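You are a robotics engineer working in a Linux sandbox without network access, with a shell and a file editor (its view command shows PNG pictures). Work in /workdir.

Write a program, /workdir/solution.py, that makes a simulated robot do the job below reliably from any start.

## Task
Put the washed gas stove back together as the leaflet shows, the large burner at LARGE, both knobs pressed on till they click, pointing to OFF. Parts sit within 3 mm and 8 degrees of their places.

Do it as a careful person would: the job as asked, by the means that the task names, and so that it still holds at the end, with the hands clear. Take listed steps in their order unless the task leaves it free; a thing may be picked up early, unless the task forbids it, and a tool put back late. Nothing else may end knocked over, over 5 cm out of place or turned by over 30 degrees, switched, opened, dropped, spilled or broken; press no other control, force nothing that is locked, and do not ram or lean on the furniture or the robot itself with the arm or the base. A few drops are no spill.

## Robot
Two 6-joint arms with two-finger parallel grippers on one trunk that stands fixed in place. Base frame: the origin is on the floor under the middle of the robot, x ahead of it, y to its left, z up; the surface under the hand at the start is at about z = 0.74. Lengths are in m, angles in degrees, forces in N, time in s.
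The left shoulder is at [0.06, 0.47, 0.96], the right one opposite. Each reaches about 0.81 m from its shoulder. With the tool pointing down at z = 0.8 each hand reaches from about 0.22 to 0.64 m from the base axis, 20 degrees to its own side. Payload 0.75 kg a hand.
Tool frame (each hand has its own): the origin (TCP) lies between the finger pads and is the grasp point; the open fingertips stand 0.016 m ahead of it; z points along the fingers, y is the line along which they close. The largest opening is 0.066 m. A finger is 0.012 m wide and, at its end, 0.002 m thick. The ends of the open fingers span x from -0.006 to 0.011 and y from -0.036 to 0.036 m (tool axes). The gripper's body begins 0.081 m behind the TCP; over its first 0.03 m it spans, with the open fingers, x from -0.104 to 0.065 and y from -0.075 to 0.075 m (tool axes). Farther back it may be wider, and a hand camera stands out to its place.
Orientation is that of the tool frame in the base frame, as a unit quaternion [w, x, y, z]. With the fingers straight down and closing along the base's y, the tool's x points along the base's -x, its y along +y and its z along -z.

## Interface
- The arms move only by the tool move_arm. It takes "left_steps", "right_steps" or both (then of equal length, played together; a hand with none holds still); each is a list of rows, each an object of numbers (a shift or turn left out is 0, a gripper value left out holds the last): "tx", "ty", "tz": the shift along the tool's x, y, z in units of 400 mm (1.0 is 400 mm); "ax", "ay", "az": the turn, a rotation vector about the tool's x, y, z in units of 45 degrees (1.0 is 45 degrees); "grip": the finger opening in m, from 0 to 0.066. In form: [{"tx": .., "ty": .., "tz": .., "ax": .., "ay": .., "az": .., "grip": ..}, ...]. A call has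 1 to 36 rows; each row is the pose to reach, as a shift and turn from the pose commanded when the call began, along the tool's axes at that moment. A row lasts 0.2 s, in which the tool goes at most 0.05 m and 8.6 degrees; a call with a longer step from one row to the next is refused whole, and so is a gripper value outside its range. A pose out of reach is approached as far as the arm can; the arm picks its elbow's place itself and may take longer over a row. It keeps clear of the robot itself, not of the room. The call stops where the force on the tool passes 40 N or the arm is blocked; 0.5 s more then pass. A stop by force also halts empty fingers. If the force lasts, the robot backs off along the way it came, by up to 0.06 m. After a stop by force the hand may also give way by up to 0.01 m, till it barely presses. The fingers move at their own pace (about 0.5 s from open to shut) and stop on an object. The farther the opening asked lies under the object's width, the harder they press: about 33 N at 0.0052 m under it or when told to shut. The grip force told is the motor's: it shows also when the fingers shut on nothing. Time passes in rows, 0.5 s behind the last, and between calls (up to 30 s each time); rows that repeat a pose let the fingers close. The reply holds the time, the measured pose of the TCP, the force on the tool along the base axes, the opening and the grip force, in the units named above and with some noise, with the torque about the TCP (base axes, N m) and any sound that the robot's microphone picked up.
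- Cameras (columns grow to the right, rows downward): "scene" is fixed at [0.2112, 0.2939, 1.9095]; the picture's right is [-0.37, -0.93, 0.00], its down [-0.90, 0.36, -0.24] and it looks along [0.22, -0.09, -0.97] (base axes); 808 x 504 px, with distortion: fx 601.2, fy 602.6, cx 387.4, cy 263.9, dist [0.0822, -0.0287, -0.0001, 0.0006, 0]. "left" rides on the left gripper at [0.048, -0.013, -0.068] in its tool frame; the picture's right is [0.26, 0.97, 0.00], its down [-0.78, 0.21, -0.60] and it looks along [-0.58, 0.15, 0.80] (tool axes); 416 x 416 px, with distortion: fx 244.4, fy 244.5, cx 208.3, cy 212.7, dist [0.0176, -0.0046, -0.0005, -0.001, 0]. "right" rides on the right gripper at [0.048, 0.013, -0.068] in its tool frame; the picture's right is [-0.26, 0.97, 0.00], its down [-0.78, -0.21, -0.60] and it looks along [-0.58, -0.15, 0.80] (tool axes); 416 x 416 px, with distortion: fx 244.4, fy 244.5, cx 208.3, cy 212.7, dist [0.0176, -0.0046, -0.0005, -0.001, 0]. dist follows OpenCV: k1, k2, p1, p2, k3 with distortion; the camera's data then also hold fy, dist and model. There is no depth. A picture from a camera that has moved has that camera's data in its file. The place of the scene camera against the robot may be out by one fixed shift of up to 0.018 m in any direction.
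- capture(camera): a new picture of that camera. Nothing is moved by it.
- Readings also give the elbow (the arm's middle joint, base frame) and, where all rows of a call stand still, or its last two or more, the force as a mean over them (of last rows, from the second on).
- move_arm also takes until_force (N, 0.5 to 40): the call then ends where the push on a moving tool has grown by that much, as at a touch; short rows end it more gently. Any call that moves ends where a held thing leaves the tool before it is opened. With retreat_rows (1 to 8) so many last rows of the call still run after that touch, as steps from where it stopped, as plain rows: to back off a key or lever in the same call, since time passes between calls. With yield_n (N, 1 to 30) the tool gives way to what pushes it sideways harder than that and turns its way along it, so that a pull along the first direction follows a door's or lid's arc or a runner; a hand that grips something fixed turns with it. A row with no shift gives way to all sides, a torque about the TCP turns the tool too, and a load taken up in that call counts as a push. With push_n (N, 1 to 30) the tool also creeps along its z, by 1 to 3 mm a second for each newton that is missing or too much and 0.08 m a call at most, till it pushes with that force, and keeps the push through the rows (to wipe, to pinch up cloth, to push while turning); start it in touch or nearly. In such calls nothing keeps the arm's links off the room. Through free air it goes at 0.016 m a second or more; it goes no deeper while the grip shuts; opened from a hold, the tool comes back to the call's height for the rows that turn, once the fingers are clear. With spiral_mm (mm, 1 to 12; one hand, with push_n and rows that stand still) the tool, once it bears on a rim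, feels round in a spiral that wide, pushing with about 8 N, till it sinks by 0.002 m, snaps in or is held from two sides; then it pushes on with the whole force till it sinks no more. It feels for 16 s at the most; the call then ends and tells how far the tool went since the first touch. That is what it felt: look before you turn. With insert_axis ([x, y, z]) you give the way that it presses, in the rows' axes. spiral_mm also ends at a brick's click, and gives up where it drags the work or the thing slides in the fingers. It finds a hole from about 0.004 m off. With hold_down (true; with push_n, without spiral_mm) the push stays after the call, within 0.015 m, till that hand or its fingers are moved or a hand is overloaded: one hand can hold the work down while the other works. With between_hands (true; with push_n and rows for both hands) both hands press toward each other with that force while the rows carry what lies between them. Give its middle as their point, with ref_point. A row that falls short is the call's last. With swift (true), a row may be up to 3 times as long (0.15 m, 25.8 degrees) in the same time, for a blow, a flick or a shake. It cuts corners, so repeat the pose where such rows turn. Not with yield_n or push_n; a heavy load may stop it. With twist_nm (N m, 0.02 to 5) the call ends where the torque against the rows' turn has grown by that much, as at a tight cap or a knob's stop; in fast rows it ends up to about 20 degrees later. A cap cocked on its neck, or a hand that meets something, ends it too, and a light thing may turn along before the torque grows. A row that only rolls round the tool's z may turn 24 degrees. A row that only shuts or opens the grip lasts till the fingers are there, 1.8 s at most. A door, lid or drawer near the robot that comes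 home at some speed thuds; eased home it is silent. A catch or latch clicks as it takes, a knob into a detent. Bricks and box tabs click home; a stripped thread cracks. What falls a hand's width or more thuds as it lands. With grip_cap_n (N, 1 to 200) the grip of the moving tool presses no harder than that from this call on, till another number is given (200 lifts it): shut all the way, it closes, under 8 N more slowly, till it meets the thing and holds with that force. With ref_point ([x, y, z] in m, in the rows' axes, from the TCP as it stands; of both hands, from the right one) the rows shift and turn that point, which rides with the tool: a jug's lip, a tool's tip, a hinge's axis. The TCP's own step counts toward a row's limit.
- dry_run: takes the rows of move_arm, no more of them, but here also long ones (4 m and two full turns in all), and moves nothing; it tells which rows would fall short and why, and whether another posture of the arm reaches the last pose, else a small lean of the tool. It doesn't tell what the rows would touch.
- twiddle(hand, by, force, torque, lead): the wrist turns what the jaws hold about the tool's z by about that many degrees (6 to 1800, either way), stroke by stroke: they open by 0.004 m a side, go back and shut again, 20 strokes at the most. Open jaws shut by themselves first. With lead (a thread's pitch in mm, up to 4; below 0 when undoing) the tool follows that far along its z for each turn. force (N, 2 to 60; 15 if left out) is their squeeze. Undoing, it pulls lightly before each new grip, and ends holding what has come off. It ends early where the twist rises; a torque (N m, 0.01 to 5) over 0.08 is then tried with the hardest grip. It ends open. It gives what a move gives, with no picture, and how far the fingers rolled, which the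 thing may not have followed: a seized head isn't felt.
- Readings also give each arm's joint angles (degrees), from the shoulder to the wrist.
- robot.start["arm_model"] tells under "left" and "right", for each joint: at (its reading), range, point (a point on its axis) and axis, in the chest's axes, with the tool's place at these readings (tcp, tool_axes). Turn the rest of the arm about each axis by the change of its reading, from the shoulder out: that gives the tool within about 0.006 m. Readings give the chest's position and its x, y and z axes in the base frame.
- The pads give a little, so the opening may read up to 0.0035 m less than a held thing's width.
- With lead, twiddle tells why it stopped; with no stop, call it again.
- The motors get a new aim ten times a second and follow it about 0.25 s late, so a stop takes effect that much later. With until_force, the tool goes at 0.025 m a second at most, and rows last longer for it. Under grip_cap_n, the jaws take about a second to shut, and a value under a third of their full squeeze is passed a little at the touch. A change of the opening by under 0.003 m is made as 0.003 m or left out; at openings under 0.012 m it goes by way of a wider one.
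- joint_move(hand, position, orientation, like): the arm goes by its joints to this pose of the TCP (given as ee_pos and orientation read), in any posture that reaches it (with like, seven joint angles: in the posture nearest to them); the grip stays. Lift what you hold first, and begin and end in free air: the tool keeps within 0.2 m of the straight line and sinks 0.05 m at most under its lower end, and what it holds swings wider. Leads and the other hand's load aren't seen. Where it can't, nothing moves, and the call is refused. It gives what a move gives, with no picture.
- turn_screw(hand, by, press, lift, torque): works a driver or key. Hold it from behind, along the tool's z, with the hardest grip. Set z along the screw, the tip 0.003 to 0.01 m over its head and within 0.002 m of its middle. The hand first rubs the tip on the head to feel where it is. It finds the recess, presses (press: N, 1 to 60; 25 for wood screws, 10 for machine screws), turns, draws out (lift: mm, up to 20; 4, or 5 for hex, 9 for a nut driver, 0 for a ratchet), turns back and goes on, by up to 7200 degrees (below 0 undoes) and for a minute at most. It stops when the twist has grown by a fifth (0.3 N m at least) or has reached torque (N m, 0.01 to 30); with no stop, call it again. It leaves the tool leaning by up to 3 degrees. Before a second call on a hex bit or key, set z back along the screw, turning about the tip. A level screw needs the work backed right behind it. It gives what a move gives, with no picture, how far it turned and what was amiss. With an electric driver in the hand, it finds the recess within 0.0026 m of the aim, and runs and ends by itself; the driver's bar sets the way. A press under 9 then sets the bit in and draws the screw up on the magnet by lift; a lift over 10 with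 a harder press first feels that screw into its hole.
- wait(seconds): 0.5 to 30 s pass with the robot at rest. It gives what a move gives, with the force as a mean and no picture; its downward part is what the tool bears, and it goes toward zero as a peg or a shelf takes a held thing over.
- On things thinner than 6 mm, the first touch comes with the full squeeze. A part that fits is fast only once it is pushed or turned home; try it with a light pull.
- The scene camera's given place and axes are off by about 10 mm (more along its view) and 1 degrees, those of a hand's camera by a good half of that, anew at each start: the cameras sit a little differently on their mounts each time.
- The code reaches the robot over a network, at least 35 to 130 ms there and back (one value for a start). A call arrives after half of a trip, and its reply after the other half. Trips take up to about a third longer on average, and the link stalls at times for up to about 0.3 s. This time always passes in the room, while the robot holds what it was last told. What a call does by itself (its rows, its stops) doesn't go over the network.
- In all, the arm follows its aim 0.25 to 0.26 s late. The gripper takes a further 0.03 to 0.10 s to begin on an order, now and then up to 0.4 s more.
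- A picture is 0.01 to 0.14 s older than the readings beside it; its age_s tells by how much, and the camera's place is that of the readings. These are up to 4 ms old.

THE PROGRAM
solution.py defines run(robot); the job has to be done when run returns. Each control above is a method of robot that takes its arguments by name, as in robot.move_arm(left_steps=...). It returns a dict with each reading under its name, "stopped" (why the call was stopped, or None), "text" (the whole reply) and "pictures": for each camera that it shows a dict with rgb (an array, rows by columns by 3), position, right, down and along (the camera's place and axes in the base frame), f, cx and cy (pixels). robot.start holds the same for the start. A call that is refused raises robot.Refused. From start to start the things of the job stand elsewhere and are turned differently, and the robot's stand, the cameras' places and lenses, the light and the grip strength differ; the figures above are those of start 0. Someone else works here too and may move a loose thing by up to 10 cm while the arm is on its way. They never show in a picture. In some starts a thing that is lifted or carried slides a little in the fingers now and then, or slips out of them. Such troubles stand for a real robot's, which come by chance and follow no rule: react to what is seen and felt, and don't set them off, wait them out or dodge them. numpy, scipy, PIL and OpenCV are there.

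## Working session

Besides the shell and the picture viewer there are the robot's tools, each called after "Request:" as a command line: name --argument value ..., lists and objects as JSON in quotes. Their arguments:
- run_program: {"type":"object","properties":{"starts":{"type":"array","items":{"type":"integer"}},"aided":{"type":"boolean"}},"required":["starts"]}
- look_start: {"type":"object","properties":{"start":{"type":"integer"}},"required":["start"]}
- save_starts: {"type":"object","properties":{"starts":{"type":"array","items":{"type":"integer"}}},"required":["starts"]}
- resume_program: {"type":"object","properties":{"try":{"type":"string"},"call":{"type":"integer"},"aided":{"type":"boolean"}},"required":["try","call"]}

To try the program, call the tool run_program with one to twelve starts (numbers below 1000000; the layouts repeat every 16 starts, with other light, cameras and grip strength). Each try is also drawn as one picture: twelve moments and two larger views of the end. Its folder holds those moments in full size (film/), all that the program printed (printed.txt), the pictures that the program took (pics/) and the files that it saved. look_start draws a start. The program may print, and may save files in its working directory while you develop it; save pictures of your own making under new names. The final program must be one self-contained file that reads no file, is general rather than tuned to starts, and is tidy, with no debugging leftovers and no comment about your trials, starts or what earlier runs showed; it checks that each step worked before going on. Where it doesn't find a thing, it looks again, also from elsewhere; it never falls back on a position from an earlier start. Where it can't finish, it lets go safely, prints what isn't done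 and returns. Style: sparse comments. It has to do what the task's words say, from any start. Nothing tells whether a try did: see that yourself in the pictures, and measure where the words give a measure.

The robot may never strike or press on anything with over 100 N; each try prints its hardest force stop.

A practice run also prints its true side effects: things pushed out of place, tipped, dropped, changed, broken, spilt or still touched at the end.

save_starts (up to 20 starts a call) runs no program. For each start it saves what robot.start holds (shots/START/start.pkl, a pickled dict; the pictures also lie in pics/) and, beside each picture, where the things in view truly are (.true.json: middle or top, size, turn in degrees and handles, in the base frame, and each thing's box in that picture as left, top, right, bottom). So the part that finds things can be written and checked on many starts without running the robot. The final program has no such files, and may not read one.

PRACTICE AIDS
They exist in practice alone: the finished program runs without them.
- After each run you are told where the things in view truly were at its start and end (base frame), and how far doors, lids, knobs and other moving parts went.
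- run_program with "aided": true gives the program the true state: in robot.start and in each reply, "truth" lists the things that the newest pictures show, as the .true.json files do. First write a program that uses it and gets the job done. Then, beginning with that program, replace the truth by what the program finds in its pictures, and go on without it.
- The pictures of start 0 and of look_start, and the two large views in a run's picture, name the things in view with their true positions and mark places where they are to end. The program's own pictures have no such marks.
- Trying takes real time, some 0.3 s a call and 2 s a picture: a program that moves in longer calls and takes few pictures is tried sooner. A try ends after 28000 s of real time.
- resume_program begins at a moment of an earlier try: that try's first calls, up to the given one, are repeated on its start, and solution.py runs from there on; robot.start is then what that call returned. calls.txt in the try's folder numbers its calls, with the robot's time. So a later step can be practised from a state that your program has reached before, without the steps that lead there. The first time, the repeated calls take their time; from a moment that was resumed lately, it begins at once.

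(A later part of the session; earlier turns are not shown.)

```bash
cd /workdir; cat src/c_arm.py src/d_plan.py
```

```text
# ---------------------------------------------------------------- arms

UPPER, FORE, HAND = np.hypot(0.3, 0.05955), 0.3, 0.2
BEND = np.arctan2(0.05955, 0.3) / DEG
WRIST_TO_TOOL = ry(-90) @ pointing(0, 0)
RANGE = np.array([(-110, 110), (-60, 68.5), (24, 150), (-110, 110), (14, 120), (-168, 168)])
# For each joint, the least turn that it follows, and how far it gives for each N m, in degrees.
STICKY = np.array([0.2, 0.35, 0.35, 0, 0, 0.7])
SOFTNESS = np.array([0.2, 0.21, 0.6, 1.0, 0.7, 1.0])
PAD = np.array([2.5, 0, 11]) * MM


def frames(q):
    """Origin and axes of the shoulder, elbow, wrist and tool, from the shoulder."""
    waist = rz(q[0])
    elbow = waist @ ry(q[1] + BEND)[:, 2] * UPPER
    forearm = waist @ ry(q[1] + q[2] - 90) @ rx(q[3])
    wrist = elbow + forearm[:, 0] * FORE
    tool = forearm @ ry(q[4]) @ rx(q[5]) @ WRIST_TO_TOOL
    return pose(waist), pose(forearm, elbow), pose(forearm, wrist), pose(tool, wrist + tool[:, 2] * HAND)


def strains(q, heading):
    """For each joint, the terms by which it stops off its command: fixed, weight, friction, and local."""
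    waist, elbow, wrist, tool = frames(q)
    pitch = waist[:3, 1]
    levers = [(0 * UP, UP), (3.4 * elbow[:3, 3] + 0.9 * wrist[:3, 3], pitch), ((tool - elbow)[:3, 3], pitch),
              (tool[:3, 2], wrist[:3, 0]), (tool[:3, 2], wrist[:3, 1]), (tool[:3, 0], tool[:3, 2])]
    load = np.array([np.cross(UP, lever) @ axis for lever, axis in levers])
    return np.c_[np.ones(6), load, -heading * (1 + 0.55 * np.abs(load) * (np.arange(6) == 1)), np.ones(6)]


def hand_points(side, opening):
    """Points on the outside of a hand, in its tool frame: fingers first."""
    w = opening / MM / 2
    fingers = [(x, s * (w + 2 + 19.6 * f), 16 - 46 * f) for s in (1, -1) for f in (0, 0.25, 0.5, 0.8, 1.2, 1.7)
               for x in (-2.2 - 16 * f, 7.8 + 9.4 * f)]
    camera = grid((46, 64), (-15 * side - 9, -15 * side + 9), (-86, -70))
    body = grid((-28, 28), (-75, -38, 0, 38, 75), (-81, -111))
    back = np.vstack([grid((-104,), (-21, 21), (-96, -125)), grid((-35, 35), (-35, 35), (-150, -200, -235))])
    return np.vstack([fingers, camera, body, back]) * MM


class Arm:
    """One arm. Poses are true ones, as far as the joint offsets have been calibrated."""

    def __init__(self, robot, name):
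        self.robot, self.name, self.side = robot, name, 1 if name == "left" else -1
        self.shoulder = np.array([0.06, 0.47 * self.side, 0.96])
        self.offsets, self.hold, self.clicked = np.zeros(6), None, False
        # The weights of strains() in degrees, learnt on the way, and their covariance.
        self.give = np.array([(0, 0, 0.3, 0), (0.29, 0.9, 0.44, 0), (0.25, 0.77, 0.42, 0),
                              (0.1, -0.1, 0.05, 0), (0, 0.15, 0.1, 0), (-0.05, -1.1, 0.25, 0)])
        self.doubt = np.array([np.diag([0.01, 0.02, f, 0]) for f in (0.015, 0.01, 0.015, 0.005, 0.005, 0.01)])
        self.take(robot.start)
        self.command = self.read
        self.mount = inv(self.read) @ Picture(robot.start["pictures"][name]).T

    def forward(self, q):
        return shift(*self.shoulder) @ frames(q)[3]

    def inverse(self, T):
        w = T[:3, 3] - HAND * T[:3, 2] - self.shoulder
        d = min(np.linalg.norm(w), UPPER + FORE - 1e-6)
        bend = np.arccos((d * d - UPPER ** 2 - FORE ** 2) / (2 * UPPER * FORE))
        rise = np.arctan2(np.hypot(w[0], w[1]), w[2]) - np.arctan2(FORE * np.sin(bend), UPPER + FORE * np.cos(bend))
        q = np.array([np.arctan2(w[1], w[0]), rise, bend]) / DEG + [0, -BEND, BEND]
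        W = (rz(q[0]) @ ry(q[1] + q[2] - 90)).T @ T[:3, :3] @ WRIST_TO_TOOL.T
        wrist = np.arctan2(W[1, 0], -W[2, 0]), np.arccos(np.clip(W[0, 0], -1, 1)), np.arctan2(W[0, 1], W[0, 2])
        return np.r_[q, np.array(wrist) / DEG]

    def slack(self, T):
        """Degrees that the joint nearest to its limit has to spare."""
        q = self.inverse(T) - self.offsets
        return min((q - RANGE[:, 0]).min(), (RANGE[:, 1] - q).min())

    def take(self, reply):
        w, *xyz = reply[self.name + "_orientation"]
        self.read = pose(Rotation.from_quat([*xyz, w]).as_matrix(), reply[self.name + "_ee_pos"])
        self.opening = reply[self.name + "_gripper_width"]
        self.force = np.array(reply[self.name + "_contact_force"])
        self.clicked |= any(sound in str(reply.get("heard")) for sound in ("snap", "click"))
        self.reply = reply

    @property
    def q(self):
        return self.inverse(self.read) + self.offsets

    @property
    def pose(self):
        return self.forward(self.q)

    @property
    def holding(self):
        width = self.hold.part.kind.width if self.hold else np.inf
        return max(width - 4.5 * MM, 0.8 * MM) < self.opening < width + 3 * MM

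    def look(self):
        """A new picture and where its camera stands."""
        return Picture(self.robot.capture(camera=self.name)["pictures"][self.name]), self.pose @ self.mount

    def fingers(self):
        return finger_model(self.opening), inv(self.mount)

    def call(self, control, **arguments):
        try:
            self.take(getattr(self.robot, control)(**arguments))
        except self.robot.Refused as refusal:
            raise Miss("the %s arm refused a move: %s" % (self.name, refusal))

    def send(self, commands, grip=None):
        """Plays commanded poses, with rows put in where a step would be too long."""
        rows, last = [], self.command
        for T in commands:
            step = inv(last) @ T
            n = int(max(np.linalg.norm(step[:3, 3]) / 0.047, np.linalg.norm(rotvec(step[:3, :3])) / (8.2 * DEG))) + 1
            rows += [between(last, T, (k + 1) / n) for k in range(n)]
            last = T
        while rows:
            part, rows, steps = rows[:36], rows[36:], []
            for T in part:
                D = inv(self.command) @ T
                values = np.r_[D[:3, 3] / 0.4, rotvec(D[:3, :3]) / (45 * DEG)]
                steps.append(dict(zip(("tx", "ty", "tz", "ax", "ay", "az"), map(float, values))))
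                if grip is not None:
                    steps[-1]["grip"] = float(grip)
            self.call("move_arm", **{self.name + "_steps": steps})
            self.command = part[-1]
            if self.reply["stopped"] or "out of reach" in self.reply["text"]:
                self.command = self.read
                raise Miss("the %s arm was stopped: %s" % (self.name, self.reply["stopped"] or "out of reach"))

    def aim(self, q, heading=0):
        """The command under which the joints stop at q when they come the way of `heading`."""
        reading = np.clip(q - self.offsets, *(RANGE + [-8, 8]).T)
        return self.forward(reading - (strains(q, heading) * self.give).sum(1))

    def jump(self, T):
        """Goes to T by the robot's own joint move, which also fixes the commanded pose."""
        T = self.aim(self.inverse(T))
        *xyz, w = map(float, Rotation.from_matrix(T[:3, :3]).as_quat())
        self.call("joint_move", hand=self.name, position=[float(v) for v in T[:3, 3]], orientation=[w, *xyz])
        self.command = T

    def learn(self, q, heading, run):
        """Kalman update from where the joints stopped short of q, after turning one way by `run`."""
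        error, terms = self.q - q, strains(q, heading)
        for j in np.flatnonzero((np.abs(run) >= 1.4 * STICKY) & (np.abs(error) < 1.5)):
            h, P = terms[j], self.doubt[j]
            gain = P @ h / (h @ P @ h + (0.08, 0.13, 0.18, 0.2, 0.22, 0.2)[j] ** 2)
            self.give[j] += gain * error[j]
            self.doubt[j] = P - np.outer(gain, h @ P)

    def follow(self, path, grip=None, touching=False):
        """Runs through joint angles, each joint led by its friction, and relaxes at the end."""
        rows, last, run = [], self.q, np.zeros(6)
        kept = np.exp(-np.abs(path[-1] - last).max() / 40)
        self.give[:, 3] *= kept
        self.doubt[:, 3] *= kept
        self.doubt[:, :, 3] *= kept
        self.doubt[:, 3, 3] += (1 - kept ** 2) * np.array([0.06, 0.12, 0.18, 0.2, 0.2, 0.12]) ** 2 + 0.0005
        for q in path:
            heading = np.clip((q - last) * len(path) / 0.03, -1, 1)
            run = (run * (run * heading > 0) + q - last) * (np.abs(heading) == 1)
            rows.append(self.aim(q, heading))
            last = q
        self.send(rows + [rows[-1]] * 2 + [self.aim(last)], grip)
        if not touching:
            self.learn(last, heading, run)

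    def line(self, A, B, step):
        n = int(max(np.linalg.norm((B - A)[:3, 3]) / step, np.linalg.norm(rotvec(A[:3, :3].T @ B[:3, :3])) / DEG / 4)) + 1
        return [self.inverse(between(A, B, (k + 1) / n)) for k in range(n)]

    def points(self):
        """The outside of the hand and of what it holds."""
        points = hand_points(self.side, 0.066)
        if self.hold:
            a = np.arange(0, 2 * np.pi, np.pi / 6)
            rim = np.c_[np.cos(a), np.sin(a), 0 * a] * self.hold.part.kind.radius
            points = np.vstack([points, apply(self.hold.T, rim)])
        return points

    def carrying(self, T):
        """The tool's pose with the held part at T. Where reach is short, the part keeps some of its lean."""
        for share in (1, 0.5, 0):
            tool = T @ inv(pose(between(self.hold.nominal, self.hold.T, share)[:3, :3], self.hold.T[:3, 3]))
            if self.slack(tool) > -4:
                break
        return tool

    def raised(self, T, floor):
        return shift(z=max(0.0, floor - apply(T, self.points())[:, 2].min())) @ T

    def travel(self, T, floor, grip=None):
        """Rises, crosses to T with everything above the height `floor`, and sinks to T."""
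        start, points = self.pose, self.points()
        A, B = self.raised(start, floor), self.raised(T, floor)
        path = self.line(start, A, 0.012) if A[2, 3] > start[2, 3] + 2 * MM else []
        qa, qb = self.inverse(A), self.inverse(B)
        n = int(max(np.abs(qb - qa).max() / 4.5, np.linalg.norm((B - A)[:3, 3]) / 0.022)) + 2
        for f in np.arange(1, n + 1) / n:
            q = qa + (qb - qa) * f * f * (3 - 2 * f)
            X = apply(self.forward(q), points)
            lowest = X[X[:, 2].argmin()]
            q[1] -= max(0.0, floor - lowest[2]) / np.linalg.norm((lowest - self.shoulder)[:2]) / DEG
            path.append(q)
        self.follow(path + (self.line(B, T, 0.012) if B[2, 3] > T[2, 3] + 0.1 * MM else []), grip)

    def rise(self, height):
        self.steer(shift(z=height) @ self.pose, PAD, tries=1, touching=True)

    def joints_for(self, T, point):
        """Joint angles that bring `point` of the tool to its place in T; tiny turns of sticky joints are left out."""
        now, q, goal = self.q, self.inverse(T), apply(T, point)
        free = np.abs(q - now) >= STICKY
        free[1] |= abs(goal - apply(self.pose, point))[2] > 1.8 * MM
        q = np.where(free, q, now)

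        def misfit(q):
            here = self.forward(q)
            return np.r_[apply(here, point) - goal, rotvec(here[:3, :3] @ T[:3, :3].T)] / spread(0.2, 0.2, 1, 0.7, 0.7, 0.7)

        for _ in range(2):
            r = misfit(q)
            J = np.stack([misfit(q + 0.01 * e) - r for e in np.eye(6)[free]], 1) * 100
            q[free] -= np.linalg.solve(J.T @ J + 0.1 * np.eye(free.sum()), J.T @ r)
        return q

    def steer(self, T, point, within=1.2 * MM, tries=2, touching=False):
        """Goes a short way, and again until the readings put `point` within reach of its place."""
        for attempt in range(tries):
            off = apply(self.pose, point) - apply(T, point)
            if attempt and np.hypot(*off[:2]) < within and abs(off[2]) < max(1.5 * within, 1.4 * MM):
                return
            start, q = self.q, self.joints_for(T, point)
            path = self.line(self.pose, self.forward(q), 0.006)
            for k, row in enumerate(path):
                row[[0, 3, 5]] = (start + (q - start) * (k + 1) / len(path))[[0, 3, 5]]
            self.follow(path, touching=touching)

    def feel(self, T, point, radius, turns=4):
        """Goes a short way while the wrist leads the fingertips round a widening spiral."""
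        start, q, f = self.q, self.joints_for(T, point), np.linspace(0, 1, 8 * turns + 1)[1:]
        path = start + np.outer(f, q - start)
        swing = np.minimum(np.minimum(1.3 * f, 8 * (1 - f)), 1) * radius / HAND / DEG * np.exp(2j * np.pi * turns * f)
        path[:, 3] += swing.real / np.sin(q[4] * DEG)
        path[:, 4] += swing.imag
        self.follow(path, touching=True)

    def push(self, force):
        """Loads the joints where they stand, so that the pads press with about this force."""
        q = self.q
        tip = apply(self.forward(q), PAD)
        torque = np.array([apply(self.forward(q + 0.01 * e), PAD) - tip for e in np.eye(6)]) @ force / (0.01 * DEG)
        self.send([self.aim(q + SOFTNESS * torque, np.clip(torque, -1, 1))] * 3)

    def relax(self):
        self.follow([self.q], touching=True)

    def grip(self, opening):
        self.send([self.command] * 3, opening)

# ---------------------------------------------------------------- the bench and the ways across it

TILTS = (0, 10, 18, 24, 30, 35, 40, 45, 50, 54, 57)
Leg = namedtuple("Leg", "cost part arm grip end")
NO_WAY = Leg(np.inf, None, None, None, None)


class Part:
    def __init__(self, kind, T):
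        self.kind, self.T = kind, T
        # How far the part ended from where it was seen in the fingers, when last let go on its seat.
        self.bias = np.zeros(3)

    @property
    def on_stove(self):
        return self.T[2, 3] > BOARD_Z + DECK / 2


def grip_pose(grip, tilt):
    """The tool in the frame of the part that it holds."""
    tips, azimuth, lean = grip
    R = rx(lean) @ pointing(azimuth, tilt)
    return pose(R, tips + UP * (5 * np.cos(tilt * DEG) + 7 * np.sin(tilt * DEG)) * MM - R @ PAD)


def cheapest(*legs):
    return min(legs, key=lambda leg: leg.cost)


class Bench:
    """Where the stove, the loose parts and the parts fitted on each side are."""

    def __init__(self, stove, large):
        self.stove, self.large, self.body = stove, large, stove_model(large)
        self.loose, self.fitted = [], {1: [], -1: []}

    def parts(self, skip=()):
        return [p for p in self.loose + self.fitted[1] + self.fitted[-1] if p not in skip]

    def lacking(self, kind):
        return sum(step.count(kind) for step in STEPS) - sum(p.kind is kind for p in self.parts())

    def scenery(self, view, skip=()):
        things = [(self.body, self.stove), (TABLE, self.stove)] + [(p.kind.body, p.T) for p in self.parts(skip)]
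        return [(body, view @ T) for body, T in things]

    def seat(self, kind, side):
        x = SPINDLE_X if kind is KNOB else JET_X
        return self.stove @ pose(rz(45 if kind is SUPPORT else 0), (x * MM, side * BURNER_Y * MM, kind.seat))

    def guide(self, kind, side):
        """The seat of a part, drawn toward the fitted part that guides it."""
        seat = self.seat(kind, side)
        for p in self.fitted[side]:
            if kind in RINGS and p.kind in BASES or kind in CAPS and p.kind in RINGS or (kind, p.kind) == (SUPPORT, PAN):
                seat[:2, 3] += 0.6 * (p.T - seat)[:2, 3]
        return seat

    def sits(self, part, side, within):
        kind, off = part.kind, inv(self.seat(part.kind, side)) @ part.T
        turned = abs(wrap(yaw_of(off), kind.period)) if kind.period else 0
        return np.linalg.norm(off[:2, 3]) < within and abs(off[2, 3]) < 2.6 * MM and max(lean_of(off), turned) < 5

    def ceiling(self, skip=()):
        """A height at which a hand clears everything on the bench."""
        return max([self.stove[2, 3] + 0.017] + [p.T[2, 3] + p.kind.height for p in self.parts(skip)]) + 0.022

    def room(self, X, skip=(), deck=True):
        """How near the points X come to anything but the board."""
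        S = apply(inv(self.stove), X) / MM
        gaps = [np.maximum(X[:, 0] - 0.19, X[:, 2] - 0.84),
                np.maximum(0.78 * (LEAFLET_X - S[:, 0]) + 0.62 * (S[:, 2] + DECK / MM), np.abs(S[:, 1]) - 215) * MM]
        if deck:
            gaps.append((np.abs(S) - [HALF_DEPTH + 8, HALF_WIDTH, 0] + np.minimum(S, 0) * [0, 0, 2]).max(1) * MM)
        for x, radius in ((JET_X, 14), (SPINDLE_X, 11)):
            gaps.append(np.maximum(np.hypot(S[:, 0] - x, np.abs(S[:, 1]) - BURNER_Y) - radius, S[:, 2] - 17) * MM)
        for p in self.parts(skip):
            d = X - p.T[:3, 3]
            gaps.append(np.maximum(np.hypot(d[:, 0], d[:, 1]) - p.kind.radius, d[:, 2] - p.kind.height))
        return min(g.min() for g in gaps)

    def stance(self, arm, part, T, grip):
        """The best of the equal ways to hold a part at T by `grip`: (cost, turn about its axis)."""
        kind, wrist, best = part.kind, apply(grip, [0, 0, -HAND]), (np.inf, 0)
        if np.linalg.norm(T[:2, 3] - arm.shoulder[:2]) - np.linalg.norm(wrist[:2]) > UPPER + FORE + 0.02:
            return best
        points = hand_points(arm.side, kind.opening)
        skip = [part] + [p for p in self.parts() if np.linalg.norm((p.T - T)[:2, 3]) < (0.06 if p.kind is PAN else 0.012)]
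        on_stove = T[2, 3] > BOARD_Z + DECK / 2
        seated = on_stove and min(np.linalg.norm((self.seat(kind, s) - T)[:2, 3]) for s in (1, -1)) < 0.012
        headroom = apply(T @ grip, points[24:])[:, 2].min() - BOARD_Z - DECK * on_stove
        lift = shift(z=max(0.03, self.ceiling([part]) - T[2, 3]))
        for turn in np.arange(0, 360, kind.period or 10):
            tool = T @ pose(rz(turn)) @ grip
            slack = arm.slack(tool)
            if slack > 0:
                slack = min(slack, arm.slack(lift @ tool))
            if slack > 0:
                room = min(headroom, self.room(apply(tool, points[24 * seated:]), skip, not on_stove))
                if room > 3 * MM:
                    q = arm.inverse(tool)
                    cost = 12 / (slack + 3) + 0.01 / min(room, 0.03) + (q[3] / 90) ** 2 + (q[5] / 200) ** 2
                    best = min(best, (cost, turn))
        return best

    def holds(self, arms, part, T, tilts):
        """All ways to hold a part at T, best first."""
        legs = [Leg(self.stance(arm, part, T, grip)[0] + ((tilt - 18) / 25) ** 2, part, arm, grip, T)
                for arm in arms for tilt in tilts for grip in (grip_pose(g, tilt) for g in part.kind.grips)]
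        return sorted((leg for leg in legs if leg.cost < np.inf), key=lambda leg: leg.cost)

    def extend(self, holds, T):
        """The best of some holds if the part is to be held at T as well."""
        best = NO_WAY
        for leg in holds:
            if leg.cost < best.cost:
                best = cheapest(best, leg._replace(cost=leg.cost + self.stance(leg.arm, leg.part, T, leg.grip)[0]))
        return best

    def free_spots(self, part):
        """Poses in which a part can be put down on the board, each with a cost for being hemmed in."""
        r, period = part.kind.radius, part.kind.period
        step = 0.04 if part.kind is SUPPORT else max(0.015, 0.06 - r)
        for x, y in grid(np.arange(-0.29 + r, 0.1, step), np.arange(-0.43 + r, 0.43 - r, step)):
            T = self.stove @ shift(x, y, -DECK)
            gap = self.room(T[None, :3, 3], [part]) - r
            if gap > 0.008 and x < -HALF_DEPTH * MM or gap > 0.04:
                for turn in np.arange(0, period or 1, 30):
                    yield 0.015 / min(gap, 0.03), T @ pose(rz(turn))

    def plan(self, arms, part, goal):
        """The next leg of a part: to its goal, or to a place where it can be taken in a better way."""
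        last = self.holds(arms, part, goal, TILTS[2:])
        best = self.extend(last, part.T)
        if best.cost > 6 and last:
            first = self.holds(arms, part, part.T, TILTS)
            for cost, T in self.free_spots(part):
                cost += self.extend(last[:4], T).cost
                if cost + 1 < best.cost:
                    leg = self.extend(first, T)
                    best = cheapest(best, leg._replace(cost=cost + leg.cost, end=T))
        return best

    def make_room(self, arms, part, goal):
        """A leg that clears a place between the arms for a part that has to change hands."""
        best = NO_WAY
        for other in sorted(self.loose, key=lambda p: abs(p.T[1, 3] + 0.03)):
            if other is part or best.arm:
                continue
            self.loose.remove(other)
            then = self.plan(arms, part, goal)
            self.loose.append(other)
            first = self.holds(arms, other, other.T, TILTS)[:6] if then.arm else []
            for cost, T in self.free_spots(other) if first else ():
                if min(np.linalg.norm((T - U)[:2, 3]) for U in (then.end, part.T, other.T)) > 0.15:
                    leg = self.extend(first, T)
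                    best = cheapest(best, leg._replace(cost=cost + leg.cost, end=T))
        return best
```

```bash
cd /workdir; cat src/e_job.py
```

```text
# ---------------------------------------------------------------- the job

# Views of the stove for calibration: turn from the straight way, tilt, distance.
VIEWS = ((0, 8, 0.31), (-28, 0, 0.26), (28, 4, 0.27), (0, 26, 0.31), (10, -8, 0.21), (-14, 16, 0.23))
# Places on the board, in the stove's frame, that each hand looks at when a part is not found.
LOOKOUTS = ((-0.2, 0.09), (-0.2, 0.33), (0.03, 0.33), (-0.22, 0.2))


class Track:
    """How the bench lies off its place as one arm sees it near a seat: x moves it about that seat."""

    def __init__(self, centre):
        self.centre, self.x, self.fresh = centre, np.zeros(6), True
        self.mean, self.cov = np.zeros(6), np.diag(spread(3, 3, 2, 0.3, 0.3, 0.4) ** 2)

    def at(self, x):
        return self.centre @ nudge(x) @ inv(self.centre)

    @property
    def error(self):
        return self.at(self.x)

    def update(self, x, cov):
        self.x, self.mean[:3], self.fresh = x, x[:3], False
        self.cov[:3, :3] = cov[:3, :3] + np.diag(np.array([0.5, 0.5, 0.4]) * MM) ** 2


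class Hold:
    """How a part sits in the fingers: x moves it about the pads, as far as they let it."""

    def __init__(self, part, grip, tool, seen):
        self.part, self.grip, self.origin, self.x, self.match = part, grip, tool, np.zeros(6), 0.8
        self.nominal = shift(*(inv(tool) @ seen - inv(grip))[:3, 3] * [part.kind is not PAN, 0, 1]) @ inv(grip)
        self.pads = pose(pointing(0, 180 - lean_of(grip)).T, PAD)
        self.sigma = spread(*{PAN: (1, 0.4, 1.5, 3, 3, 2), SUPPORT: (2, 0.4, 2, 1.5, 4, 1)}.get(
            part.kind, (2, 0.4, 2, 1.5, 4, 1 if part.kind.period else 0)))

    def at(self, x):
        return self.pads @ nudge(x) @ inv(self.pads) @ self.nominal

    @property
    def T(self):
        return self.at(self.x)


class Job:
    def __init__(self, robot):
        self.robot, self.arms = robot, [Arm(robot, "left"), Arm(robot, "right")]
        self.bench = self.eye = self.first_guess = self.out = self.last_held = None
        self.views = []

    # ------------------------------------------------------------ getting ready

    @staticmethod
    def rest_pose(arm):
        return pose(pointing(90 * arm.side, 0), arm.shoulder + [0, 0.28 * arm.side, 0.03])

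    def park(self):
        if self.out:
            self.out.travel(self.rest_pose(self.out), self.bench.ceiling() + 0.02 if self.bench else 0.93)
            self.out = None

    def use(self, arm):
        if self.out is not arm:
            self.park()
        self.out = arm

    def scene_picture(self):
        return Picture(self.robot.capture(camera="scene")["pictures"]["scene"])

    def find_fingers(self, arm):
        """Corrects the hand camera's place on the hand by the fingers that it sees."""
        pic = arm.look()[0]
        body, T = arm.fingers()
        steps = np.arange(-14, 14.1, 1.4) * MM
        T = T @ scan(pic, [(body, T)], 0, grid(steps, steps, steps), blur=2.5)
        T, fit = fit_body(pic, body, T, [], spread(10, 10, 10, 0.3, 0.3, 0.3), (10, 6, 4, 3))
        if fit.match[0] > 0.5:
            arm.mount = inv(T)

    def stove_lookouts(self):
        """Pictures that may show the stove, each with its camera's pose and the fingers in it."""
        pic = self.scene_picture()
        yield pic, pic.T, []
        for arm in self.arms:
            for azimuth in np.multiply((25, 45, 10), -arm.side):
                self.use(arm)
                arm.travel(pose(pointing(azimuth, 10), arm.shoulder + rz(azimuth) @ [0.28, 0, 0.12]), 0.93)
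                yield *arm.look(), [arm.fingers()]

    def start_up(self):
        for arm in self.arms:
            arm.jump(shift(z=0.02) @ arm.pose)
            arm.travel(self.rest_pose(arm), 0.93, 0.066)
        for view in self.stove_lookouts():
            match, stove, large = find_stove(*view)
            if match > 0.3:
                break
        else:
            raise Miss("the stove was not found")
        self.first_guess = pose(rz(yaw_of(stove)), (*stove[:2, 3], BOARD_Z + DECK))
        self.bench = Bench(self.first_guess, large)
        for arm in self.arms:
            self.calibrate(arm)
        self.park()
        pic = self.scene_picture()
        fit = fit_stove(pic, self.bench.body, inv(pic.T) @ self.bench.stove, [], 60)
        self.eye = self.bench.stove @ inv(fit.scene[0][1]) if fit.match[0] > 0.3 else pic.T

    def look_at(self, arm, target, distance, turn=0, tilts=range(-5, 45, 5), aside=15):
        """Points the hand camera at `target`, as steeply as it can; `aside` degrees keep it clear of the fingers."""
        way = (target - arm.shoulder) * [1, 1, 0]
        for back in np.arange(30) * 0.01:
            for tilt in tilts:
                T = pose(pointing(np.arctan2(way[1], way[0]) / DEG + turn, tilt))
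                T[:3, 3] = target - apply(T @ arm.mount, rx(aside)[:, 2] * distance)
                T[2, 3] = max(T[2, 3], 0.91, self.bench.ceiling() + 0.03)
                T[:3, 3] += (back if arm.inverse(T)[2] > 90 else -back) * way / np.linalg.norm(way)
                if arm.slack(T) >= 8:
                    self.use(arm)
                    arm.travel(T, max(0.89, self.bench.ceiling()), 0.066)
                    return True
        return False

    def calibrate(self, arm):
        """Looks at the stove from several postures and finds the offsets of the arm's joints."""
        for turn, tilt, distance in VIEWS:
            if not self.look_at(arm, apply(self.bench.stove, [-0.03, 0.06 * arm.side, 0]), distance, turn, [tilt], 0):
                continue
            if not any(a is arm for a, *_ in self.views):
                self.find_fingers(arm)
            pic, camera = arm.look()
            fit = fit_stove(pic, self.bench.body, inv(camera) @ self.bench.stove, [arm.fingers()], 54)
            if fit.match[0] > 0.5 and fit.seen[0] > 100:
                self.views.append((arm, arm.inverse(arm.read), fit.scene[0][1], fit.cov))
                self.solve_offsets()
        if sum(a is arm for a, *_ in self.views) < 2:
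            raise Miss("the %s hand could not make out the stove" % arm.name)

    def solve_offsets(self):
        play = np.diag(spread(1, 1, 1, 0.3, 0.3, 0.3) ** 2)
        weights = [np.linalg.cholesky(np.linalg.inv(cov + play)).T for *_, cov in self.views]
        prior = np.r_[np.full(12, 2.5), 0.02, 0.02, 1.0]

        def stove_at(x):
            return self.first_guess @ pose(rz(x[14]), (x[12], x[13], 0))

        def misfit(u):
            x = u * prior
            out = [u]
            for (arm, q, T, _), W in zip(self.views, weights):
                camera = arm.forward(q + x[:12].reshape(2, 6)[self.arms.index(arm)]) @ arm.mount
                out.append(W @ twist(inv(camera @ T) @ stove_at(x)))
            return np.concatenate(out)

        x = least_squares(misfit, np.zeros(15), loss="soft_l1", f_scale=2).x * prior
        self.arms[0].offsets, self.arms[1].offsets = x[:6], x[6:12]
        self.bench.stove = stove_at(x)

    # ------------------------------------------------------------ finding the parts

    def lookouts(self):
        """Pictures of the board, each with its camera's pose and the fingers in it."""
        self.park()
        yield self.scene_picture(), self.eye, []
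        for arm in self.arms:
            for x, y in LOOKOUTS:
                if self.look_at(arm, apply(self.bench.stove, [x, y * arm.side, -DECK]), 0.29):
                    yield *arm.look(), [arm.fingers()]

    def search_round(self, part):
        """Looks for a part, on the stove too, round the place where it was last held."""
        bench, kind, found = self.bench, part.kind, []
        place = apply(inv(bench.stove), part.T[:3, 3]) * [1, 1, 0]
        target = apply(bench.stove, place)
        arm = min(self.arms, key=lambda a: np.linalg.norm(a.shoulder - target))
        if self.look_at(arm, target, 0.25):
            pic, camera = arm.look()
            others = bench.scenery(inv(camera)) + [arm.fingers()]
            starts = [bench.seat(kind, 1 if place[1] > 0 else -1)]
            for x, y, _ in place + grid((-0.06, -0.03, 0, 0.03, 0.06), (-0.06, -0.03, 0, 0.03, 0.06), [0]):
                starts.append(bench.stove @ shift(x, y, -DECK * (abs(x) > HALF_DEPTH * MM or abs(y) > HALF_WIDTH * MM)))
            for start in starts:
                T, fit = home_in_askew(pic, kind, inv(camera) @ start, others, 15)
                if fit.match[0] > 0.35 and fit.seen[0] > 40:
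                    found.append((fit.match[0] + 0.8, kind, upright(kind, camera @ T)))
        return [f for f in found if all(np.linalg.norm((f[2] - p.T)[:2, 3]) > 0.02 for p in bench.parts() if p.kind is kind)]

    def survey(self):
        """Finds the loose parts afresh, and goes on looking while one is in doubt."""
        bench, found, trail = self.bench, [], self.last_held
        bench.loose = []
        wanted = {kind: bench.lacking(kind) for kind in KINDS if bench.lacking(kind)}

        def best():
            return [f for kind, count in wanted.items() for f in [f for f in distinct(found) if f[1] is kind][:count]]

        def complete():
            return sum(score > 1.25 for score, _, _ in best()) == sum(wanted.values())

        for pic, camera, fingers in self.lookouts():
            stove, table, *rest = bench.scenery(inv(camera))
            found += find_parts(pic, camera, [stove] + rest + fingers, table, wanted)
            if trail and not complete():
                found, trail = found + self.search_round(trail), None
            if complete():
                break
        bench.loose = [Part(kind, T) for _, kind, T in best()]

    # ------------------------------------------------------------ taking a part

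    def sight(self, arm, part, across):
        """Gives the pose of a lying part as the hand camera sees it, and notes its place."""
        pic, camera = arm.look()
        others = self.bench.scenery(inv(camera), [part]) + [arm.fingers()]
        turns = turns_about(UP, np.arange(-20, 21, 10) if part.kind.period and across > 8 else (0,))
        T, fit = home_in(pic, part.kind, inv(camera) @ part.T, others, across, spread(4, 4, 3, 1, 1, 6),
                         (-4, 0, 4) if across > 8 else (-2.5, 0, 2.5), turns)
        if fit.match[0] < 0.25:
            T, fit = home_in_askew(pic, part.kind, inv(camera) @ part.T, others, across)
            if fit.match[0] < 0.4:
                raise Miss("the %s is not where it was" % part.kind.name)
        seen = upright(part.kind, camera @ T)
        part.T = shift(z=(part.T - seen)[2, 3]) @ seen
        return seen

    def pick(self, arm, part, grip):
        bench, kind = self.bench, part.kind
        self.use(arm)
        grip = pose(rz(bench.stance(arm, part, part.T, grip)[1])) @ grip
        arm.travel(arm.raised(shift(z=0.05) @ part.T @ grip, BOARD_Z + 0.075), bench.ceiling(), kind.opening)
        arm.steer(shift(z=0.022) @ self.sight(arm, part, 18) @ grip, PAD, 1.5 * MM, 2)
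        for look in range(5):
            seen = self.sight(arm, part, 5)
            off = apply(arm.pose, PAD) - apply(seen @ grip, PAD)
            if np.hypot(*off[:2]) < (1.8 + 0.4 * look) * MM and abs(off[2]) < (1 + 0.6 * look) * MM:
                break
            arm.steer(seen @ grip, PAD, 1 * MM, 3, kind is PAN)
        else:
            raise Miss("the fingers did not get round the " + kind.name)
        arm.grip(0.0)
        arm.hold = Hold(part, grip, arm.pose, seen)
        if not arm.holding:
            raise Miss("the fingers did not close on the " + kind.name)
        self.last_held = part
        arm.steer(shift(z=0.03) @ arm.pose, PAD, tries=1)
        self.check_hold(arm)

    def check_hold(self, arm, pic=None, camera=None):
        """Measures how the part sits in the fingers, and searches more widely if it seems to have slid."""
        if pic is None:
            pic, camera = arm.look()
        hold, kind = arm.hold, arm.hold.part.kind
        others = self.bench.scenery(inv(camera), [hold.part]) + [arm.fingers()]

        def fit_from(start, reaches):
            return Fit(pic, lambda x: [(kind.body, inv(arm.mount) @ hold.at(x))] + others, hold.sigma, 1, reaches, start)

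        best = fit_from(hold.x, (6, 4, 3, 2))
        if best.match[0] < hold.match - 0.1:
            for drop, swing in grid((0, -3, -6), (-14, -7, 0, 7, 14)):
                start = hold.x + spread(0, 0, drop, *((swing, 0) if kind is PAN else (0, swing)), 0)
                fit = fit_from(start, (9, 6, 4, 3, 2))
                best = max(best, fit, key=lambda f: f.match[0] - 0.04 * (f is fit))
        if best.match[0] < 0.2:
            raise Miss("the %s is not in the fingers" % kind.name)
        hold.x, hold.match = best.x, best.match[0]

    # ------------------------------------------------------------ fitting a part

    def watch(self, arm, part, side, track, free=False):
        """Fits stove, fitted parts and `part` to a new picture; gives the part's pose on the bench."""
        bench, hold, (pic, camera) = self.bench, arm.hold, arm.look()
        stack = [p for p in bench.fitted[side] if (p.kind is KNOB) == (part.kind is KNOB)]
        if free:
            self.check_hold(arm, pic, camera)

        def build(x):
            V = inv(camera) @ track.at(track.mean + x[:6])
            below = [(p.kind.body, V @ shift(*x[12 + 2 * k:14 + 2 * k]) @ p.T) for k, p in enumerate(stack)]
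            rest = bench.scenery(V, stack + [part])
            own = inv(arm.mount) @ hold.at(x[6:12]) if hold else V @ part.T @ nudge(x[6:12])
            return [(part.kind.body, own), rest[0]] + below + rest[1:] + [arm.fingers()]

        sigma = hold.sigma if hold else spread(2, 2, 0.6, 1, 1, 3 if part.kind.period else 0)
        play = [(1.2 if p.kind is PAN else 0.4 if hold else 0.8) * MM for p in stack for _ in "xy"]
        root = np.diag(np.r_[np.zeros(6), sigma, play])
        root[:6, :6] = np.linalg.cholesky(track.cov)
        start = np.r_[track.x - track.mean, hold.x if hold else np.zeros(6), np.zeros(len(play))]
        starts = [start]
        if track.fresh:
            starts += [start + np.r_[step, np.zeros(len(start) - 3)] * MM for step in np.vstack([np.eye(3), -np.eye(3)]) * 3.5]
        fit = max((Fit(pic, build, root, 2 + len(stack), (7, 5, 3, 2), x) for x in starts),
                  key=lambda f: f.match[1:] @ np.sqrt(f.seen[1:]))
        if fit.match[0] < 0.1:
            raise Miss("the %s is not where it should be" % part.kind.name)
        track.update(track.mean + fit.x[:6], fit.cov)
        if hold:
            hold.x = fit.x[6:12]
        else:
            for k, p in enumerate(stack):
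                p.T = shift(*fit.x[12 + 2 * k:14 + 2 * k]) @ p.T
        return inv(track.error) @ camera @ fit.scene[0][1]

    def fit_part(self, arm, part, side):
        """Steers the held part onto its seat and lets go."""
        bench, kind, hold = self.bench, part.kind, arm.hold
        track = Track(bench.seat(kind, side))
        turn = pose(rz(bench.stance(arm, part, track.centre, hold.grip)[1]))
        seat, guide = (shift(*-part.bias) @ T @ turn for T in (track.centre, bench.guide(kind, side)))

        def aim(over, height):
            return arm.carrying(track.error @ over @ shift(z=height)), hold.T[:3, 3]

        def felt():
            return inv(track.error) @ arm.pose @ hold.T

        def watch(over, free=False):
            part.T = self.watch(arm, part, side, track, free)
            return np.linalg.norm((part.T - over)[:2, 3]), (part.T - over)[2, 3]

        def is_down():
            if kind is PAN:
                pic, camera = arm.look()
                part.T = level(felt())
                return jet_shows(pic, inv(camera) @ track.error @ track.centre) and (part.T - seat)[2, 3] < 5 * MM
            across, height = watch(guide)
            return across < 4.5 * MM and height < min(4 * MM, 0.6 * kind.entry)

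        arm.travel(aim(guide, kind.entry + 0.035)[0], bench.ceiling([part]))
        watch(guide, True)
        arm.steer(*aim(guide, kind.entry + 0.016), tries=1)
        watch(guide, True)
        depth = (-3 if kind is KNOB else 0.8) * MM
        for attempt in range(5):
            for _ in range(4):
                arm.steer(*aim(guide, kind.entry + 3.5 * MM))
                if watch(guide, True)[0] < 1.5 * MM:
                    break
            inside = aim(guide, max(kind.entry - 7 * MM, depth))
            if attempt or kind is KNOB:
                arm.feel(*inside, 2.5 * MM)
            else:
                arm.steer(*inside, tries=1, touching=True)
            for more in (0, 2 * MM, 4 * MM):
                if max(depth + 1.4 * MM, 0.5 * MM) < (felt() - seat)[2, 3] < max(kind.entry - 2 * MM, 7.5 * MM):
                    arm.steer(*aim(guide if kind is KNOB else seat, depth - more), tries=1, touching=True)
            if is_down():
                break
            arm.rise(max(kind.entry - (part.T - seat)[2, 3], 0) + 5 * MM)
        else:
            raise Miss("the %s does not go onto its seat" % kind.name)
        if kind is KNOB:
            self.press(arm)
        for _ in range(4):
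            if kind is KNOB or np.linalg.norm((part.T - seat)[:2, 3]) < 1.0 * MM:
                break
            arm.steer(*aim(seat, 1.2 * MM), within=0.6 * MM, tries=3, touching=True)
            is_down()
        self.let_go(arm)
        part.T = level(part.T)
        part.T[2, 3] = seat[2, 3]

    def inspect(self, arm, part, side):
        """Looks down on a part that has been let go, and tells whether it sits on its seat."""
        seat, believed = self.bench.seat(part.kind, side), part.T
        target = apply(self.bench.stove, [(JET_X - 30) * MM, side * BURNER_Y * MM, 0.015])
        self.look_at(arm, seat[:3, 3] if part.kind is KNOB else target, 0.21)
        part.T = self.watch(arm, part, side, Track(seat))
        part.bias[:2] = np.clip((part.T - believed)[:2, 3], -3 * MM, 3 * MM)
        return self.bench.sits(part, side, {PAN: 3, KNOB: 4}.get(part.kind, 2.1) * MM)

    @staticmethod
    def press(arm):
        """Presses the knob ever harder, with no push sideways, till it clicks."""
        arm.clicked, force = False, np.zeros(3)
        for push in range(8, 34, 3):
            force[2] = -push
            arm.push(force)
            if arm.clicked or np.linalg.norm(arm.force) > 32:
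                break
            force[:2] += 0.4 * arm.force[:2]
        arm.relax()
        if not arm.clicked:
            height = arm.pose[2, 3]
            arm.rise(6 * MM)
            if arm.pose[2, 3] > height + 3.5 * MM:
                raise Miss("the knob did not click")

    @staticmethod
    def let_go(arm):
        arm.relax()
        opening, arm.hold = arm.hold.part.kind.opening, None
        arm.grip(opening)
        arm.rise(0.025)

    def put_down(self, arm, part, spot):
        spot = spot @ pose(rz(self.bench.stance(arm, part, spot, arm.hold.grip)[1]))
        arm.travel(arm.carrying(shift(z=0.014) @ spot), self.bench.ceiling([part]))
        self.check_hold(arm)
        arm.steer(arm.carrying(shift(z=-0.003) @ spot), arm.hold.T[:3, 3], tries=1, touching=True)
        part.T = spot
        self.let_go(arm)

    # ------------------------------------------------------------ the steps

    def clear_hand(self):
        """Lifts the working hand clear and takes what it still holds back to where it lay."""
        arm = self.out
        if not arm:
            return
        if not arm.holding:
            if arm.hold:
                arm.hold.part.T, arm.hold = arm.pose @ arm.hold.T, None
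            arm.grip(min(0.066, arm.opening + 0.018))
        arm.rise(0.04)
        arm.jump(arm.raised(shift(z=0.01) @ arm.pose, self.bench.ceiling()))
        if arm.hold:
            part, origin = arm.hold.part, arm.hold.origin
            arm.travel(shift(z=0.02) @ origin, self.bench.ceiling([part]))
            arm.steer(origin, PAD, tries=1, touching=True)
            part.T = level(origin @ arm.hold.nominal)
            self.let_go(arm)

    def next_leg(self, kind, side):
        bench, goal = self.bench, self.bench.seat(kind, side)
        parts = [p for p in bench.loose if p.kind is kind]
        if not parts:
            raise Miss("the %s was not found" % kind.name)
        part = max(parts, key=lambda p: (p.on_stove, p.T[1, 3] * side))
        part.T = level(part.T)
        leg = bench.plan(self.arms, part, goal)
        leg = leg if leg.arm else bench.make_room(self.arms, part, goal)
        if not leg.arm:
            raise Miss("the hands cannot get at the " + kind.name)
        return leg, leg.end is goal

    def recover(self):
        for _ in range(3):
            try:
                self.clear_hand()
                return self.survey()
            except Miss as miss:
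                print("Trying again:", miss)
        raise Miss("the hand did not come clear")

    def do_step(self, kind, side):
        bench, unseen = self.bench, 0
        for _ in range(12):
            unseen = 0 if any(p.kind is kind for p in bench.loose) else unseen + 1
            if unseen > 2:
                raise Miss("the %s was not found" % kind.name)
            try:
                (_, part, arm, grip, end), last = self.next_leg(kind, side)
                self.pick(arm, part, grip)
                if not last:
                    self.put_down(arm, part, end)
                    continue
                self.fit_part(arm, part, side)
                if self.inspect(arm, part, side):
                    part.T = shift(z=(end - part.T)[2, 3]) @ level(part.T)
                    bench.loose.remove(part)
                    bench.fitted[side].append(part)
                    self.last_held = None
                    return
            except Miss as miss:
                print("Trying again:", miss)
                self.recover()
        raise Miss("the %s could not be fitted" % kind.name)

    def withdraw(self):
        for _ in range(3):
            try:
                if self.out and self.out.hold:
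                    self.clear_hand()
                return self.park()
            except Miss as miss:
                print("Trying again:", miss)


def run(robot):
    job = Job(robot)
    steps = [(kind, burner) for kinds in STEPS for kind, burner in zip(kinds, ("LARGE", "SMALL"))]
    try:
        job.start_up()
        job.survey()
        while steps:
            kind, burner = steps[0]
            job.do_step(kind, job.bench.large * (1 if burner == "LARGE" else -1))
            steps.pop(0)
    except Miss as miss:
        print("Giving up: %s. Not fitted: %s." % (miss, ", ".join("%s at %s" % (k.name, b) for k, b in steps)))
    job.withdraw()
```

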